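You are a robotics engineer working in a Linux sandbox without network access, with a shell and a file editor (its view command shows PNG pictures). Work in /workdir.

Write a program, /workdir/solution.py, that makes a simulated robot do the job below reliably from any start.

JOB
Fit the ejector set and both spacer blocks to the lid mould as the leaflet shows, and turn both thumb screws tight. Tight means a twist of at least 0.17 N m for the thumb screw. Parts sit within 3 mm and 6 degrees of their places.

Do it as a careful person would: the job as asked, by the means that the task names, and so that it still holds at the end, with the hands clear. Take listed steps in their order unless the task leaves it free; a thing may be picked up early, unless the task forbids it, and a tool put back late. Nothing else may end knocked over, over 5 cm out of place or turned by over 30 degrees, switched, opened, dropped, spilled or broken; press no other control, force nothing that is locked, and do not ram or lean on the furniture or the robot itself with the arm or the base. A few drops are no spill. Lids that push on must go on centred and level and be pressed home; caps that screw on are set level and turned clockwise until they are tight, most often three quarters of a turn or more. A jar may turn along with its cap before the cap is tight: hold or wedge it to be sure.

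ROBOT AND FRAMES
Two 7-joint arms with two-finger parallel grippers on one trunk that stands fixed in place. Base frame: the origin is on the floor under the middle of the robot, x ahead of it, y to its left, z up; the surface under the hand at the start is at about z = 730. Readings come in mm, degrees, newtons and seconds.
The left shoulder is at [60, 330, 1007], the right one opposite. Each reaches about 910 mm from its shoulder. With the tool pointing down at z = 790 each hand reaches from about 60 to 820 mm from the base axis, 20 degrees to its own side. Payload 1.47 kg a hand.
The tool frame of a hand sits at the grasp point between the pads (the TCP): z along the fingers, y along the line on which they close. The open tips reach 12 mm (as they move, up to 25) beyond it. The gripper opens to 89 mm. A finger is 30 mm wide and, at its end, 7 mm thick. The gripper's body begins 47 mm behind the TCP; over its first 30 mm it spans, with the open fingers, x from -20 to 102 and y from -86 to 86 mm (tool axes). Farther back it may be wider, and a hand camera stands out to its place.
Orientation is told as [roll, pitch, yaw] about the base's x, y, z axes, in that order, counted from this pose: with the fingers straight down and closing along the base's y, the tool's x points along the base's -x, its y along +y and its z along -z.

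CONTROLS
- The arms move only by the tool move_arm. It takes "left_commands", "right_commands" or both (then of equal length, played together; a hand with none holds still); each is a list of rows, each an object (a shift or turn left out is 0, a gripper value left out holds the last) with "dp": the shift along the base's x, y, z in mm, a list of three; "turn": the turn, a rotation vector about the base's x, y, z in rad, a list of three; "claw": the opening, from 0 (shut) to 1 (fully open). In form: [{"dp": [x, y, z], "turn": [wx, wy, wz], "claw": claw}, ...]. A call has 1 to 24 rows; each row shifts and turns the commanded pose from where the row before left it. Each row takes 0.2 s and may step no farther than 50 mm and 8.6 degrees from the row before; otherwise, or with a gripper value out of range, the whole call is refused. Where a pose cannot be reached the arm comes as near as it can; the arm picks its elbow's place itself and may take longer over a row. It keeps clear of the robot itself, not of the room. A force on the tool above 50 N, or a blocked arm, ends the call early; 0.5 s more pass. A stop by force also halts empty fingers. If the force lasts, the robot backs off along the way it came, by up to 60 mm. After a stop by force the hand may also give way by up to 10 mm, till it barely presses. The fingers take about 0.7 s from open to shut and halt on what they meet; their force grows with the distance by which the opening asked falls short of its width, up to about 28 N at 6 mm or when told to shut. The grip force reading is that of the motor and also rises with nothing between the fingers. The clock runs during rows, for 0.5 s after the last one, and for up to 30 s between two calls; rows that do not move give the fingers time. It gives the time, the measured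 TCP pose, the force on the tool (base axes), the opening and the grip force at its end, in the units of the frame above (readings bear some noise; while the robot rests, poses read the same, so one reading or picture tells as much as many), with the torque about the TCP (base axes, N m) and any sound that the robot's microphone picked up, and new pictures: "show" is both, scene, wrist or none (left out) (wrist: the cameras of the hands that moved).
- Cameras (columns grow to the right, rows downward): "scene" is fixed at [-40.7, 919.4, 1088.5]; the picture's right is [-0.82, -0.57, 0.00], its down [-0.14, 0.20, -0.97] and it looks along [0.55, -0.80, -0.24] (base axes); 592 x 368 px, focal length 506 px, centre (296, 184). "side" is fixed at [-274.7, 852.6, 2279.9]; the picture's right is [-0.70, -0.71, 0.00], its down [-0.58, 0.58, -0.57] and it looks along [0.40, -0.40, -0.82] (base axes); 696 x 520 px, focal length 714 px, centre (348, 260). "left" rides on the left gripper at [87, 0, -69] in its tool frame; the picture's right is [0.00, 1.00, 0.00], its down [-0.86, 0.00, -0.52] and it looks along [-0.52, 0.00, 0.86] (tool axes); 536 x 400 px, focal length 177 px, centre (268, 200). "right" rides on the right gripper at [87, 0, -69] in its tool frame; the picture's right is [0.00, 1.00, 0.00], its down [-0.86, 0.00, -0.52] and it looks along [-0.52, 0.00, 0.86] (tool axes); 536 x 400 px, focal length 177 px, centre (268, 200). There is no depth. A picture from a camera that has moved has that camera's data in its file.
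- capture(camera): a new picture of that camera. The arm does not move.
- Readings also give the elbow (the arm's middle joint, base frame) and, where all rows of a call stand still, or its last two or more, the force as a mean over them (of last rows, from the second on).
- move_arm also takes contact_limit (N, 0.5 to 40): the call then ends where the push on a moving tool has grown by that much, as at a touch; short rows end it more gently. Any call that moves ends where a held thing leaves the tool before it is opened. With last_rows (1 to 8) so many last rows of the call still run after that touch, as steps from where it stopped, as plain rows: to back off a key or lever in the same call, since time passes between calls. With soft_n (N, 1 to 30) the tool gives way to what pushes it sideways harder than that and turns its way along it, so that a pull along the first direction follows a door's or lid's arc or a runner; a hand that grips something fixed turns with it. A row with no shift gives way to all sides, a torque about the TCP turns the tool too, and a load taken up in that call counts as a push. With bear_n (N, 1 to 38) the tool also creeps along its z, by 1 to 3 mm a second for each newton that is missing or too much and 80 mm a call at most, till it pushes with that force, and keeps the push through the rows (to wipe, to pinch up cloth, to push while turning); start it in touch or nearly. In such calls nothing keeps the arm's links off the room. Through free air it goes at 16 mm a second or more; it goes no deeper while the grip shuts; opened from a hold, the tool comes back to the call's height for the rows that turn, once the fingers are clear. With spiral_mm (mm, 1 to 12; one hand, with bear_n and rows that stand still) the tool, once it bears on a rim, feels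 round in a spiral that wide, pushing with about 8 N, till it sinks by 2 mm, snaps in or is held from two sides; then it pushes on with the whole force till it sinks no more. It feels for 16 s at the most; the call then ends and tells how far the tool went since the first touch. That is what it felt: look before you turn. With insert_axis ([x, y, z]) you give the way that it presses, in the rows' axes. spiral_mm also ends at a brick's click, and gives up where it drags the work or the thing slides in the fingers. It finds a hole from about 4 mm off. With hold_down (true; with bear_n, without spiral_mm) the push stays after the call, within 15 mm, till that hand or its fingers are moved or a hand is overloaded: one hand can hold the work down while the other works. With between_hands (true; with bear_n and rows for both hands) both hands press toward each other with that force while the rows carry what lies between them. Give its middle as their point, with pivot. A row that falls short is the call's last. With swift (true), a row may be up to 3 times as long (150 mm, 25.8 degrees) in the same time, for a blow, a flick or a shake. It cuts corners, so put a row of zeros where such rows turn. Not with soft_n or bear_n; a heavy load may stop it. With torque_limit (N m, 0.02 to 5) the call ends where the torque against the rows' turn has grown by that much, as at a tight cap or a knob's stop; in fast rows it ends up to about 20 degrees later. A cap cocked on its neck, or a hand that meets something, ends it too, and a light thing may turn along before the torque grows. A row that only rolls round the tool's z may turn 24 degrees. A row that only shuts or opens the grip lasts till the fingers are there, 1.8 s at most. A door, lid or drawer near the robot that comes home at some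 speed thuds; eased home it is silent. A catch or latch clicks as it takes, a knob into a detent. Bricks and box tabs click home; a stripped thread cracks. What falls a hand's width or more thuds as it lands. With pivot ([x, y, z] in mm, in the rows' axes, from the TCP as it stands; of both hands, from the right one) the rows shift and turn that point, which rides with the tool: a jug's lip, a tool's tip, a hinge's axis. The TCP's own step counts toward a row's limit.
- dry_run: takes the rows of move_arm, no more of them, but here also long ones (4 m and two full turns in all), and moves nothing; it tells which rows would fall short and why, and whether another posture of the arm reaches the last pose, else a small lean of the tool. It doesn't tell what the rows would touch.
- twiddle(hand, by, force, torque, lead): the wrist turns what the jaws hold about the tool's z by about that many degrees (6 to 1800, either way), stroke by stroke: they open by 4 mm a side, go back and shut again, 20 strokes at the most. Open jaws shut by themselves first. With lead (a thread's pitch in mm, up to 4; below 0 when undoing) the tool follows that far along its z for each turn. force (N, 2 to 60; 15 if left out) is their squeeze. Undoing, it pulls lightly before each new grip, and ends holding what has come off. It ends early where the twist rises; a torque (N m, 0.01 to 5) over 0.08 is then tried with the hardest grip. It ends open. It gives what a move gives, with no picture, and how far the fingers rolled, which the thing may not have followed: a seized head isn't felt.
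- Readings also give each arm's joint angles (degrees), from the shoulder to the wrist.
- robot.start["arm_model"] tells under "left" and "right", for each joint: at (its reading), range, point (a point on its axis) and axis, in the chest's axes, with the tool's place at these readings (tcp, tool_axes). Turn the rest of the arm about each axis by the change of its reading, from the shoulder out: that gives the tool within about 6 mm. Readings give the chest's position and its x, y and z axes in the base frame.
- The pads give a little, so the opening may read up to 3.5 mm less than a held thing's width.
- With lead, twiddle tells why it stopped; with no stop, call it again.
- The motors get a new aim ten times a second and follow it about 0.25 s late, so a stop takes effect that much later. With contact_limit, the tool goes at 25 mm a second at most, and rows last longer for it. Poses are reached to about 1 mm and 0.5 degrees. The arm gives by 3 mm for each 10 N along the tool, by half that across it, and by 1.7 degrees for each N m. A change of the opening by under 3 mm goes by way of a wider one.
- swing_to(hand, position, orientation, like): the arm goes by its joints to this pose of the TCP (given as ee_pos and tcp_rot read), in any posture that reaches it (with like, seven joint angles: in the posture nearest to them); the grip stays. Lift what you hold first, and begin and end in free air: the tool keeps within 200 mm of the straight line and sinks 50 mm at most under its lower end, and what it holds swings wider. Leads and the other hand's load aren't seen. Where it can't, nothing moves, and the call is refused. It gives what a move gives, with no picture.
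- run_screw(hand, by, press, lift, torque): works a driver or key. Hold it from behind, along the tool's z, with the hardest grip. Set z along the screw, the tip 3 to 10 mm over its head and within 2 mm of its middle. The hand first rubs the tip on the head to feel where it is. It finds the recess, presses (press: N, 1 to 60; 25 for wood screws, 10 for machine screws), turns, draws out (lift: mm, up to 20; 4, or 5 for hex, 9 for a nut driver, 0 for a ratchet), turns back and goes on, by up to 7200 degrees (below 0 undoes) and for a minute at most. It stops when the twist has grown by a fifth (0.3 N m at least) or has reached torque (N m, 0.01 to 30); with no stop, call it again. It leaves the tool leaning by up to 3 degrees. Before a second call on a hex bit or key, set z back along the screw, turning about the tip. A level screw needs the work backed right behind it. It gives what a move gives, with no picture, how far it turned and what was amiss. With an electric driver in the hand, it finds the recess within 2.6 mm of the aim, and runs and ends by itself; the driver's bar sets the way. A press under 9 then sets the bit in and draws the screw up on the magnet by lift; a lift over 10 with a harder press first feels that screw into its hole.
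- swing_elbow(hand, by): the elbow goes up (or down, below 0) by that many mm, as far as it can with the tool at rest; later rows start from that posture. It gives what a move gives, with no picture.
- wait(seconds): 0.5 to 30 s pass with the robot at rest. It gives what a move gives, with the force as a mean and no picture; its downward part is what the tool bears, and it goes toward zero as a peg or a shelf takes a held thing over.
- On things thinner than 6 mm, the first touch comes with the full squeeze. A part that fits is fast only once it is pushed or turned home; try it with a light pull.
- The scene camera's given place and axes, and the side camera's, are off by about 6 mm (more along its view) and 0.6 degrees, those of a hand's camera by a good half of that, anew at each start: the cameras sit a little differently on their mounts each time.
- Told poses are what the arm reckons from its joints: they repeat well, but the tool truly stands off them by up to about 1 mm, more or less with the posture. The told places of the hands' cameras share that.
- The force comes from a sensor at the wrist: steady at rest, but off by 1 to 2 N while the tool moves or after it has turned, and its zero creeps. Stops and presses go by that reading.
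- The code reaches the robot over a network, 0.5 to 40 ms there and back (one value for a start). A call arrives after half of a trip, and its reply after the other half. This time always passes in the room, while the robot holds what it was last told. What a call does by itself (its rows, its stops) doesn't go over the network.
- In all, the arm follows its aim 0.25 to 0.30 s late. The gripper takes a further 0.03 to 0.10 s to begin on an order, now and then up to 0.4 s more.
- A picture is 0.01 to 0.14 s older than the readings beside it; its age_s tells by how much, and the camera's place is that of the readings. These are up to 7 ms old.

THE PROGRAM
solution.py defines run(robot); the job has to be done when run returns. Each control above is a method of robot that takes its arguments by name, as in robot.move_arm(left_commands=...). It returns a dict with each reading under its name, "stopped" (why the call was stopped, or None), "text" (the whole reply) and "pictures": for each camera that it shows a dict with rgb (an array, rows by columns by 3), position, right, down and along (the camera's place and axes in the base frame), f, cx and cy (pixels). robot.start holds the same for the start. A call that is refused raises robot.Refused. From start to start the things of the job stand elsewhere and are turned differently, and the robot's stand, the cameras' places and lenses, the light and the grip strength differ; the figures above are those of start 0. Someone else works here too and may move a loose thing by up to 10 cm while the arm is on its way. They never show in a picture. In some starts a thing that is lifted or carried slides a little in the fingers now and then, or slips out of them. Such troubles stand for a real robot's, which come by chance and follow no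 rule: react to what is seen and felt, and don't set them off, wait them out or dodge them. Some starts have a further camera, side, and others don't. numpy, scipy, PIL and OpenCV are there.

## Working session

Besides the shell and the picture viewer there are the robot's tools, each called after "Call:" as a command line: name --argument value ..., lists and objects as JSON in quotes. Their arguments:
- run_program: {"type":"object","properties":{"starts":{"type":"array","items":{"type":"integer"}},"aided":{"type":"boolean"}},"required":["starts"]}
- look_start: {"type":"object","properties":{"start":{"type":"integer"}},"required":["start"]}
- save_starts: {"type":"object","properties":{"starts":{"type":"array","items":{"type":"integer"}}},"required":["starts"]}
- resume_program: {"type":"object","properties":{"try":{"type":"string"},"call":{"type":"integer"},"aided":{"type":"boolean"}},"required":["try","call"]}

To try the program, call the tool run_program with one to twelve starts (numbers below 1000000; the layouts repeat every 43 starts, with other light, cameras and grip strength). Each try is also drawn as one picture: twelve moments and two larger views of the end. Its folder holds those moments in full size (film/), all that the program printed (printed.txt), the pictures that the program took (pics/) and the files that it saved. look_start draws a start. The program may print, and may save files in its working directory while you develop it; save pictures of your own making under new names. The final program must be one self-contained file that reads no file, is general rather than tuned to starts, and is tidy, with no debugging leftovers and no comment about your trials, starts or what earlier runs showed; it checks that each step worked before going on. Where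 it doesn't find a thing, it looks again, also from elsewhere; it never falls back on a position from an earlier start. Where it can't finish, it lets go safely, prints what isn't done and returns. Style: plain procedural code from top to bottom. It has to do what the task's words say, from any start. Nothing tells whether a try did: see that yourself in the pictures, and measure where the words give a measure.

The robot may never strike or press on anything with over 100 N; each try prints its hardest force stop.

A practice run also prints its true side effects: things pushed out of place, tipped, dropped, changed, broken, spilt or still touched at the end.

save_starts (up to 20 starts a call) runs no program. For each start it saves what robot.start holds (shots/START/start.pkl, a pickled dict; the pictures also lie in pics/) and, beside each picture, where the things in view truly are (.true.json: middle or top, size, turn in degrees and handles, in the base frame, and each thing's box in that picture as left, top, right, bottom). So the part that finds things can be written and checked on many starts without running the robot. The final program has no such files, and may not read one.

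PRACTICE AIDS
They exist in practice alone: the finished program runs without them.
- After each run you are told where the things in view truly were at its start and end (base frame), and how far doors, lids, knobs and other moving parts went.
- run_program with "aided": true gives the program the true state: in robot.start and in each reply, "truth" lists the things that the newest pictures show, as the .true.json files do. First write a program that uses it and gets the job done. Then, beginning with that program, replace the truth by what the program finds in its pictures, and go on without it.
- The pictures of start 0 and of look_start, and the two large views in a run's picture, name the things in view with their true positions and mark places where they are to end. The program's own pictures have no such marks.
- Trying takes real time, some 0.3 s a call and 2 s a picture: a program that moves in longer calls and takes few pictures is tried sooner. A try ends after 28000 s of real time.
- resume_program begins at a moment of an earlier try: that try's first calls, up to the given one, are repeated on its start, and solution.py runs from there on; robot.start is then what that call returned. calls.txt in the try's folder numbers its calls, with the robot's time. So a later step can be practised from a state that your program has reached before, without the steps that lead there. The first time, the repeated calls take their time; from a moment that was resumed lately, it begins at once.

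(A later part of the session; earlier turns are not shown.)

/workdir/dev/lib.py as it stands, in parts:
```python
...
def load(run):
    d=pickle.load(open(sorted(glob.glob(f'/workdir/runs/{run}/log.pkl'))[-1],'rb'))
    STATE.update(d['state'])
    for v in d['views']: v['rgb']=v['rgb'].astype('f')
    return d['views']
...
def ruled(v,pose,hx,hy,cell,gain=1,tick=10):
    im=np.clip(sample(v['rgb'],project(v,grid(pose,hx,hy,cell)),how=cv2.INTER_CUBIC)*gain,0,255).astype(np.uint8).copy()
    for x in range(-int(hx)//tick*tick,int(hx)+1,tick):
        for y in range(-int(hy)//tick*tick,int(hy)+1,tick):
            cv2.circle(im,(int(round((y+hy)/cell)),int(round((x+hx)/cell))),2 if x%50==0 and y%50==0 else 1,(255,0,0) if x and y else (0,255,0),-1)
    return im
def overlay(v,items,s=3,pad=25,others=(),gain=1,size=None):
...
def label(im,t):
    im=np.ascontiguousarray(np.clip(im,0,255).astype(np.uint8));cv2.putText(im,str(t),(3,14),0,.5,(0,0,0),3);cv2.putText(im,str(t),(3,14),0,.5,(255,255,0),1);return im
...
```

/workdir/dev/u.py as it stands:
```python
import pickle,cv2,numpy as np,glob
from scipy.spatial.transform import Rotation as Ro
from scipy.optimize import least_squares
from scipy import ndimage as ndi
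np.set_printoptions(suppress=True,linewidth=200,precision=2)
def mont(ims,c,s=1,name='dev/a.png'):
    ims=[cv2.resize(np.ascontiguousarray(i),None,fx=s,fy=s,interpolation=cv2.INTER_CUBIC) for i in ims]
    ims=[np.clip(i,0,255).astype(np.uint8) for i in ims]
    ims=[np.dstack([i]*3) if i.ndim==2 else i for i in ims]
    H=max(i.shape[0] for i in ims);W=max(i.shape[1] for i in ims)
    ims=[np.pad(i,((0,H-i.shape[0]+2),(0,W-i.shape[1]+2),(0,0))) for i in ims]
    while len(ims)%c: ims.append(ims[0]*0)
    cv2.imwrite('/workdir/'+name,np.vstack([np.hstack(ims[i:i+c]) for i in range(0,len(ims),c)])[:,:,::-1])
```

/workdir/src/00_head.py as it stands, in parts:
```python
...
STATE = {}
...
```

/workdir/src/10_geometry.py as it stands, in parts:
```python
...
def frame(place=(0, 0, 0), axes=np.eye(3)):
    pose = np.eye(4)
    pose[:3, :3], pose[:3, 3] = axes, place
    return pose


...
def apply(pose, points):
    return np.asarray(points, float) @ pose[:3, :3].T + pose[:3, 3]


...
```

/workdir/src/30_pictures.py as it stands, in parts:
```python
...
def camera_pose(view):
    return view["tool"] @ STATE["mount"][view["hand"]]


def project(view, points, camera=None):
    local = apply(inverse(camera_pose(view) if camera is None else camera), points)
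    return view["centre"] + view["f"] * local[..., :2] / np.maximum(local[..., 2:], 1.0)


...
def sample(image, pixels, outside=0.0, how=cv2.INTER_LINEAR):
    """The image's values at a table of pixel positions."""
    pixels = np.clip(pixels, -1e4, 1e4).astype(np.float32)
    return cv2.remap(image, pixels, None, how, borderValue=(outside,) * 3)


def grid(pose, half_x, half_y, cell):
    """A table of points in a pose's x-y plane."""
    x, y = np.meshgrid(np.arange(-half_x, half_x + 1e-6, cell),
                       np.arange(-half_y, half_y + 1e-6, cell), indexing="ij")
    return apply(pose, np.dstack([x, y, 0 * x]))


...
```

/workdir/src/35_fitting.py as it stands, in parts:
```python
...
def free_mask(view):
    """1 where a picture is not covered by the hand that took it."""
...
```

```bash
cd /workdir && grep -B7 -A0 'tighten' runs/009_start3/log.txt | cut -c1-420 | head -11; echo; for s in 4 7; do grep -B6 '^Traceback' runs/009_start$s/log.txt | cut -c1-260; done; echo; grep -H '^hold' runs/009_start*/log.txt | awk -F'[][]' '{split($2,a,","); if (a[1]<0.5) print}' | cut -c1-150; grep -H '^engage.*True\|^push.*True' runs/009_start*/log.txt | cut -c10-130 | grep -v 'push -\?0\.' ; tail -qn1 runs/009_start*/log.txt
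```

```text
318 462s line_up/nudge/shift r [595.2, 44.8, 881.8] [0.3, -0.8, -149.8] F [0.4, -0.2, -0.7] M [0.03, 0.07, -0.01] w 23.9 27.9
319 464s put_in_place/engage/shift r [595.4, 44.8, 872.7] [0.3, -0.8, -149.9] F [0.0, 0.1, -0.6] M [-0.02, -0.01, 0.01] w 23.9 28.1
engage [0.0, 0.0, 0.0] [0.06, -0.56, 0.0] depth 6.0 False
320 465s push_home/nudge/shift r [597.1, 43.7, 867.3] [0.1, -0.9, -149.8] F [-1.4, 0.3, -0.1] M [0.03, 0.07, 0.0] w 23.9 28.3
push -1.4 [-0.63, 0.07, 0.0] False
321 466s fit/put_in_place/look r [597.1, 43.7, 867.3] [0.1, -0.9, -149.8] F [-1.5, 0.6, -0.1] M [0.04, 0.08, 0.0] w 23.9 28.1
   view 90 in thumb screw ([599.0, 44.0, 842.0], -105.0, 0)
322 530s fit/put_in_place/tighten r [598.1, 43.3, 863.6] [0.4, 0.9, 40.1] F [-0.7, 1.0, -0.5] M [-0.16, -0.11, -0.04] w 36.9 0.0 fingers rolled: 1070.0 strokes: 7
323 586s fit/put_in_place/tighten r [598.1, 42.6, 862.5] [-0.2, -0.9, -118.5] F [-0.3, -0.2, -0.1] M [0.04, -0.03, -0.01] w 37.2 0.1 fingers rolled: 556.0 strokes: 6 stopped: the twist at the wrist rose to the torque asked for
--
355 623s line_up/nudge/shift r [596.9, -31.9, 881.7] [0.4, -0.7, -150.2] F [0.1, 0.1, -0.7] M [-0.01, 0.02, 0.0] w 24.9 27.9

282 404s fit/pick_up/look r [498.3, -164.5, 775.6] [0.3, 0.0, -89.8] F [0.1, -0.3, 0.2] M [0.04, 0.02, 0.0] w 68.1 0.0
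   view 81 around back plate ([498.0, -165.0, 756.0], -90.0, 0)
283 406s fit/pick_up/set_opening r [498.2, -164.5, 775.6] [0.3, 0.0, -89.9] F [-0.0, -0.3, 0.6] M [0.14, -0.01, 0.02] w 44.1 27.6
284 407s fit/pick_up/look r [498.2, -164.6, 775.6] [0.3, 0.1, -89.8] F [0.2, -0.2, 0.8] M [0.39, -0.06, 0.02] w 44.1 27.5
   view 82 gripped back plate ([498.0, -165.0, 756.0], -90.0, 0)
285 409s fit/pick_up/shift r [498.4, -164.5, 805.5] [0.4, 0.0, -89.9] F [0.3, -0.4, 0.0] M [0.06, 0.06, 0.0] w 0.0 16.2 stopped in row 4 (right hand): the held thing left the tool; the commanded pose is now the measured one
Traceback (most recent call last):
309 445s fit/pick_up/look r [393.2, -388.5, 795.1] [-0.2, 0.2, 134.8] F [0.2, -0.2, 0.1] M [0.04, 0.03, 0.01] w 24.0 28.0
   view 88 gripped thumb screw ([394.0, -388.0, 768.0], -90.0, 1)
310 446s fit/pick_up/shift r [393.4, -388.8, 825.6] [-0.2, 0.2, 134.8] F [0.0, -0.4, -0.7] M [0.05, 0.01, 0.0] w 24.0 28.0
entry [[-0.45, -0.68, 0.07]]
311 448s put_in_place/travel/go r [392.8, -388.5, 897.0] [0.0, 0.0, 134.8] F [0.2, -0.3, -0.8] M [0.02, 0.03, 0.0] w 24.0 27.4
312 450s put_in_place/travel/go r [515.4, -124.4, 896.1] [0.1, -0.2, -165.3] F [0.3, 2.0, -1.5] M [-0.18, 0.04, -0.01] w 0.0 22.5 heard: thud stopped in row 11 (right hand): the held thing left the tool; the commanded pose is now the measured one
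Traceback (most recent call last):

runs/009_start3/log.txt:hold [0.48, 0.53] [0.42, 0.05, -0.0] [-0.04, 1.04, 0.0]
runs/009_start38/log.txt:hold [0.48, 0.52] [-0.28, 0.02, -0.01] [0.02, 1.01, -0.0]
runs/009_start38/log.txt:hold [0.46, 0.49] [0.34, -0.11, 0.03] [-0.5, -0.13, 0.05]
runs/009_start6/log.txt:hold [0.39, 0.43] [-0.25, 0.02, -0.09] [-0.04, 0.14, -0.0]
runs/009_start6/log.txt:hold [0.39, 0.41] [-0.65, -0.02, 0.06] [-0.08, -0.8, 0.56]
start3/log.txt:engage [0.0, 0.0, 0.0] [0.1, 0.11, -0.0] depth 1.05 True
start3/log.txt:engage [0.0, 0.0, 0.0] [0.1, 0.11, -0.0] depth 1.05 True
start3/log.txt:engage [-0.38, -0.43, 0.0] [-0.22, -0.74, 0.0] depth 0.85 True
start3/log.txt:engage [-0.38, -0.43, 0.0] [-0.36, -0.78, 0.0] depth 0.85 True
start38/log.txt:engage [0.0, 0.0, 0.0] [0.1, -0.4, -0.0] depth 0.99 True
start38/log.txt:push 5.35 [0.17, -0.27, 0.37] True
start38/log.txt:push 5.45 [0.17, -0.47, 0.37] True
start38/log.txt:push 5.15 [0.27, -0.75, 0.24] True
start5/log.txt:engage [0.0, 0.0, 0.0] [-0.95, -0.2, 0.0] depth 0.83 True
start5/log.txt:engage [0.0, 0.0, 0.0] [-0.45, -0.13, 0.0] depth 2.13 True
start5/log.txt:engage [0.0, 0.0, 0.0] [-0.36, 0.15, -0.0] depth 0.26 True
start5/log.txt:engage [0.47, -0.02, -0.0] [0.14, -0.35, -0.0] depth 0.26 True
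start5/log.txt:engage [0.4, 0.84, -0.0] [-0.12, 0.05, -0.0] depth 0.16 True
start5/log.txt:engage [0.4, 0.84, -0.0] [0.01, 1.33, -0.0] depth 0.06 True
start5/log.txt:engage [1.62, 0.18, -0.0] [1.16, 0.31, -0.0] depth 0.16 True
start5/log.txt:engage [-1.38, -0.02, -0.0] [-1.77, 0.57, 0.0] depth 0.26 True
start5/log.txt:engage [-0.92, -1.37, 0.0] [-1.75, -1.51, -0.0] depth 0.26 True
start5/log.txt:engage [-0.2, -1.27, 0.0] [-0.17, -1.33, -0.0] depth 0.86 True
start5/log.txt:engage [-0.2, -1.27, 0.0] [-0.03, -1.33, -0.0] depth 1.06 True
start5/log.txt:engage [-1.89, -0.7, 0.0] [-2.23, -0.73, -0.0] depth 0.46 True
start6/log.txt:engage [0.0, 0.0, 0.0] [-0.34, 0.43, -0.0] depth 0.82 True
start6/log.txt:engage [0.0, 0.0, 0.0] [-0.28, 0.21, -0.0] depth 1.03 True
start6/log.txt:push 5.61 [-0.01, 0.16, -0.15] True
start6/log.txt:push 5.51 [-0.01, 0.06, -0.15] True
real 688.68 cpu 14.57
real 695.01 cpu 14.83
real 270.71 cpu 14.28
real 715.53 cpu 15.23
real 701.09 cpu 14.13
real 288.59 cpu 17.22
```

```bash
cd /workdir && grep -B3 -A7 -m1 'push 5.35' runs/009_start38/log.txt | cut -c1-330;  grep -B12 'push 5.35' runs/009_start38/log.txt | grep view; echo; grep -A32 'entry' runs/009_start5/log.txt | grep -B12 -A16 'depth 0.26 True' | grep -v line_up | cut -c1-170 | head -20; cat > dev/views.py <<'E'
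exec(open('/workdir/dev/lib.py').read())
ims=[]
for a in sys.argv[1:]:
    if '_' in a: V=load(a);continue
    for i,v in enumerate(V):
        if (a==str(i)) if a.isdigit() else a in (v['tag'] or ''): ims.append(label(255*(v['rgb']/255)**.7,f"{i} {v['tag']}"))
mont(ims,min(3 if len(ims) in (5,6,9) else 4,len(ims)),1 if len(ims)<7 else .9)
E
python3 dev/views.py 009_start4 82 009_start3 86 89 91 "held spacer"
```

```text
399 766s put_in_place/engage/shift l [436.0, 5.5, 850.9] [-0.2, -0.1, 90.5] F [0.2, -0.6, -5.1] M [-0.03, 0.03, 0.0] w 22.1 25.9
engage [0.0, 0.0, 0.0] [0.07, -0.08, 0.37] depth 5.85 False
400 767s push_home/nudge/shift l [436.1, 5.4, 849.1] [-0.2, 0.0, 90.5] F [0.2, -0.6, -5.2] M [0.01, -0.02, -0.06] w 22.1 25.5 stopped in row 3 (left hand): the force on the tool changed by as much as was asked; the commanded pose now lies on the row's line, as far along as the tool got
push 5.35 [0.17, -0.27, 0.37] True
401 768s push_home/nudge/shift l [436.1, 5.2, 849.2] [-0.2, 0.0, 90.5] F [-0.8, 0.7, -4.2] M [-0.11, 0.0, -0.03] w 22.1 25.8 stopped in row 2 (left hand): the force on the tool changed by as much as was asked; the commanded pose now lies on the row's line, as far along as the tool got
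push 5.45 [0.17, -0.47, 0.37] True
402 770s push_home/nudge/shift l [436.2, 5.0, 848.9] [-0.2, 0.1, 90.4] F [-0.5, 0.3, -3.1] M [-0.06, 0.03, -0.05] w 22.1 26.3 stopped in row 2 (left hand): the force on the tool changed by as much as was asked; the commanded pose now lies on the row's line, as far along as the tool got
push 5.15 [0.27, -0.75, 0.24] True
403 771s push_home/nudge/shift l [436.3, 5.3, 848.9] [-0.2, 0.1, 90.3] F [-5.0, 2.0, 8.3] M [0.12, 0.14, -0.06] w 22.1 26.0
push 5.15 [0.37, -0.45, 0.12] False
404 772s fit/put_in_place/look l [436.4, 5.3, 848.8] [-0.3, 0.0, 90.3] F [-4.6, 1.8, 7.8] M [0.31, 0.01, 0.03] w 22.1 25.7
   view 107 held spacer block ([437.0, 5.0, 840.0], -90.0, 0)

--
entry [[-0.2, 0.0, -0.03]]
350 595s put_in_place/travel/go r [342.2, -243.0, 896.3] [-0.1, 0.1, 179.7] F [0.1, 0.0, -0.7] M [-0.01, 0.0, -0.01] w 24.8 23.2
351 598s put_in_place/travel/go r [497.2, 67.6, 896.1] [0.1, -0.3, -135.2] F [-0.1, 0.1, -0.7] M [-0.01, -0.02, 0.0] w 24.8 23.0
352 600s put_in_place/travel/go r [497.9, 67.6, 893.2] [0.2, 0.1, -134.7] F [0.1, -0.2, -0.9] M [0.03, 0.01, 0.0] w 24.8 22.9
353 601s put_in_place/check_hold/look r [498.1, 67.6, 893.3] [0.2, 0.2, -134.7] F [0.1, -0.1, -0.6] M [0.02, 0.01, 0.0] w 24.8 22.4
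   view 95 held thumb screw ([499.0, 68.0, 867.0], -44.0, 1)
hold [0.69, 0.67] [0.23, 0.07, 0.09] [-0.16, 0.11, 0.0]
357 605s put_in_place/engage/shift r [498.2, 67.0, 879.0] [-0.4, -0.1, -135.2] F [0.1, 0.0, 0.2] M [0.02, 0.0, 0.0] w 24.8 22.8 stopped in row 6 (right hand): the force o
engage [0.0, 0.0, 0.0] [-0.36, 0.15, -0.0] depth 0.26 True
358 606s put_in_place/engage/shift r [497.9, 66.9, 881.8] [-0.4, -0.1, -135.2] F [-0.1, 0.0, -0.7] M [0.01, -0.01, 0.0] w 24.8 23.1
361 609s put_in_place/engage/shift r [497.5, 67.0, 879.0] [-0.4, -0.1, -135.2] F [0.3, 0.2, 0.4] M [0.02, 0.01, 0.0] w 24.8 23.0 stopped in row 5 (right hand): the force 
engage [0.47, -0.02, -0.0] [0.14, -0.35, -0.0] depth 0.26 True
362 610s put_in_place/engage/shift r [497.5, 66.8, 881.9] [-0.4, -0.1, -135.2] F [0.1, 0.1, -0.9] M [-0.01, 0.02, 0.0] w 24.8 22.7
367 614s put_in_place/engage/shift r [497.8, 67.3, 879.1] [0.1, -0.3, -135.2] F [0.0, 0.2, 0.3] M [-0.03, 0.0, 0.0] w 24.8 23.0 stopped in row 5 (right hand): the force o
engage [0.4, 0.84, -0.0] [-0.12, 0.05, -0.0] depth 0.16 True
368 615s put_in_place/engage/shift r [497.6, 67.0, 881.9] [0.0, -0.3, -135.2] F [0.2, -0.2, -1.1] M [0.02, 0.03, -0.01] w 24.8 22.4
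371 618s put_in_place/engage/shift r [498.6, 66.3, 879.2] [0.1, -0.3, -135.2] F [0.1, -0.2, 0.5] M [0.02, 0.02, 0.0] w 24.8 23.4 stopped in row 6 (right hand): the force 
engage [0.4, 0.84, -0.0] [0.01, 1.33, -0.0] depth 0.06 True
372 619s put_in_place/engage/shift r [498.3, 66.0, 881.8] [0.0, -0.3, -135.2] F [0.1, -0.1, -0.8] M [0.02, 0.02, -0.01] w 24.8 22.9
```

View /workdir/dev/a.png

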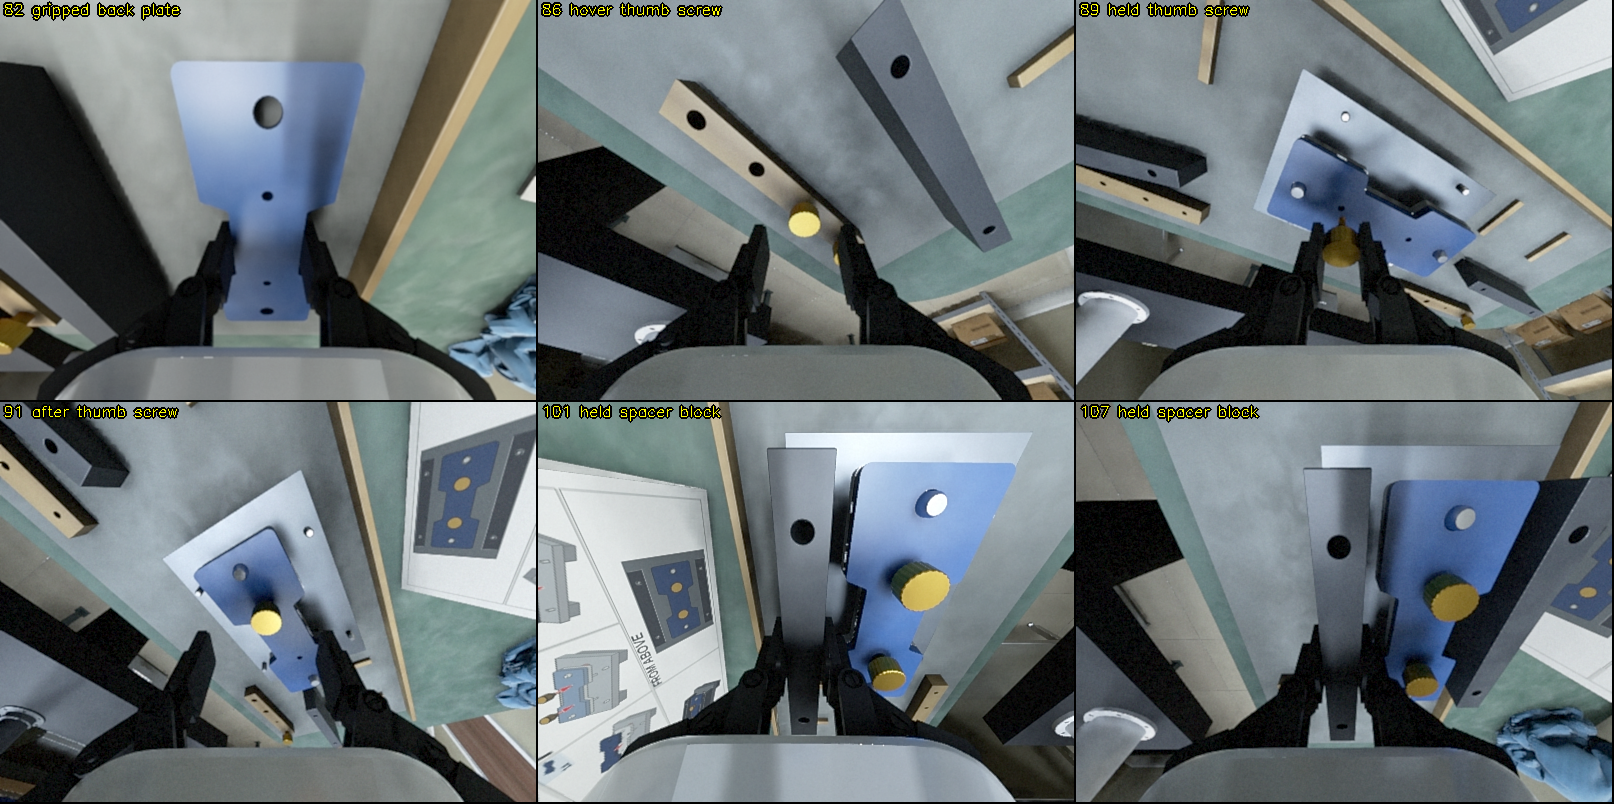

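View /workdir/runs/009_start7/film.png

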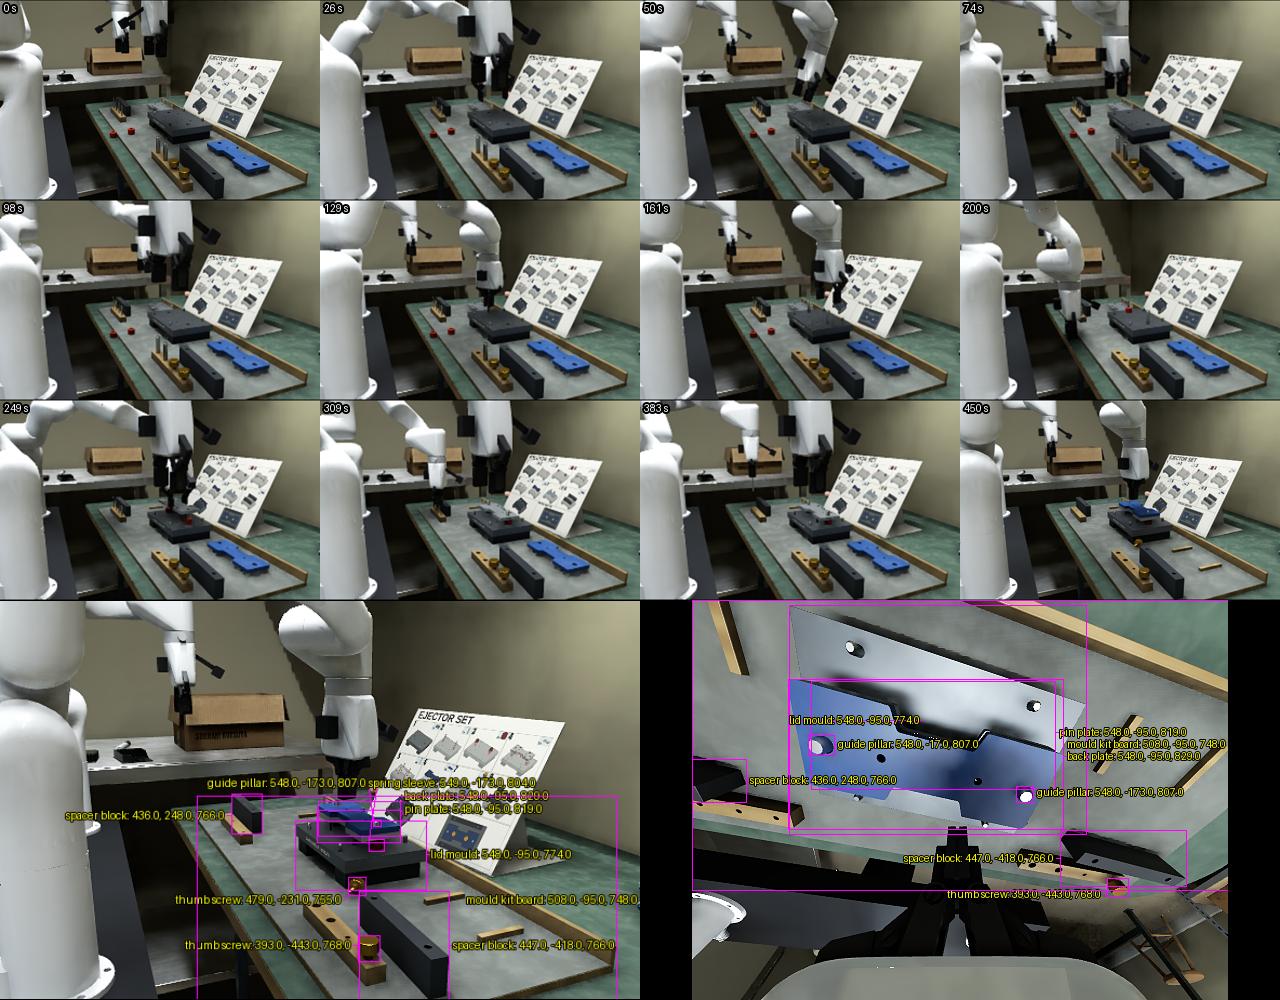

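```bash
cd /workdir && cat > dev/t.py <<'E'
exec(open('/workdir/dev/lib.py').read())
V=load('009_start6');M=STATE['mould']
def best(pt,lo):
    c=[]
    for i,v in enumerate(V):
        if i<lo: continue
        P=grid(M@frame(pt),45,70,10);px=project(v,P)
        c.append((sample(free_mask(v),px).mean()*1000-np.linalg.norm(camera_pose(v)[:3,3]-apply(M,pt)),i))
    return max(c)[1]
ims=[]
for pt,lo in(([50,270,9],56),([50,-270,9],86)):
    i=best(pt,lo);ims.append(label(ruled(V[i],M@frame(pt),70,100,.33,1.4),i))
def crop(i,r=50,c=(268,250)):
    return cv2.resize(255*(V[i]['rgb'][c[1]-r:c[1]+r,c[0]-r:c[0]+r]/255)**.6,(425,425),interpolation=cv2.INTER_CUBIC)
def ov(i):
    k,a,b,o=V[i]['marks'][0];return overlay(V[i],[(k,a,G)],others=o,gain=1.7,size=425,pad=8)
ims+=[ov(89),ov(86),ov(41),ov(59)]
mont(ims,3)
E
python3 dev/t.py
```

```text
(no output)
```

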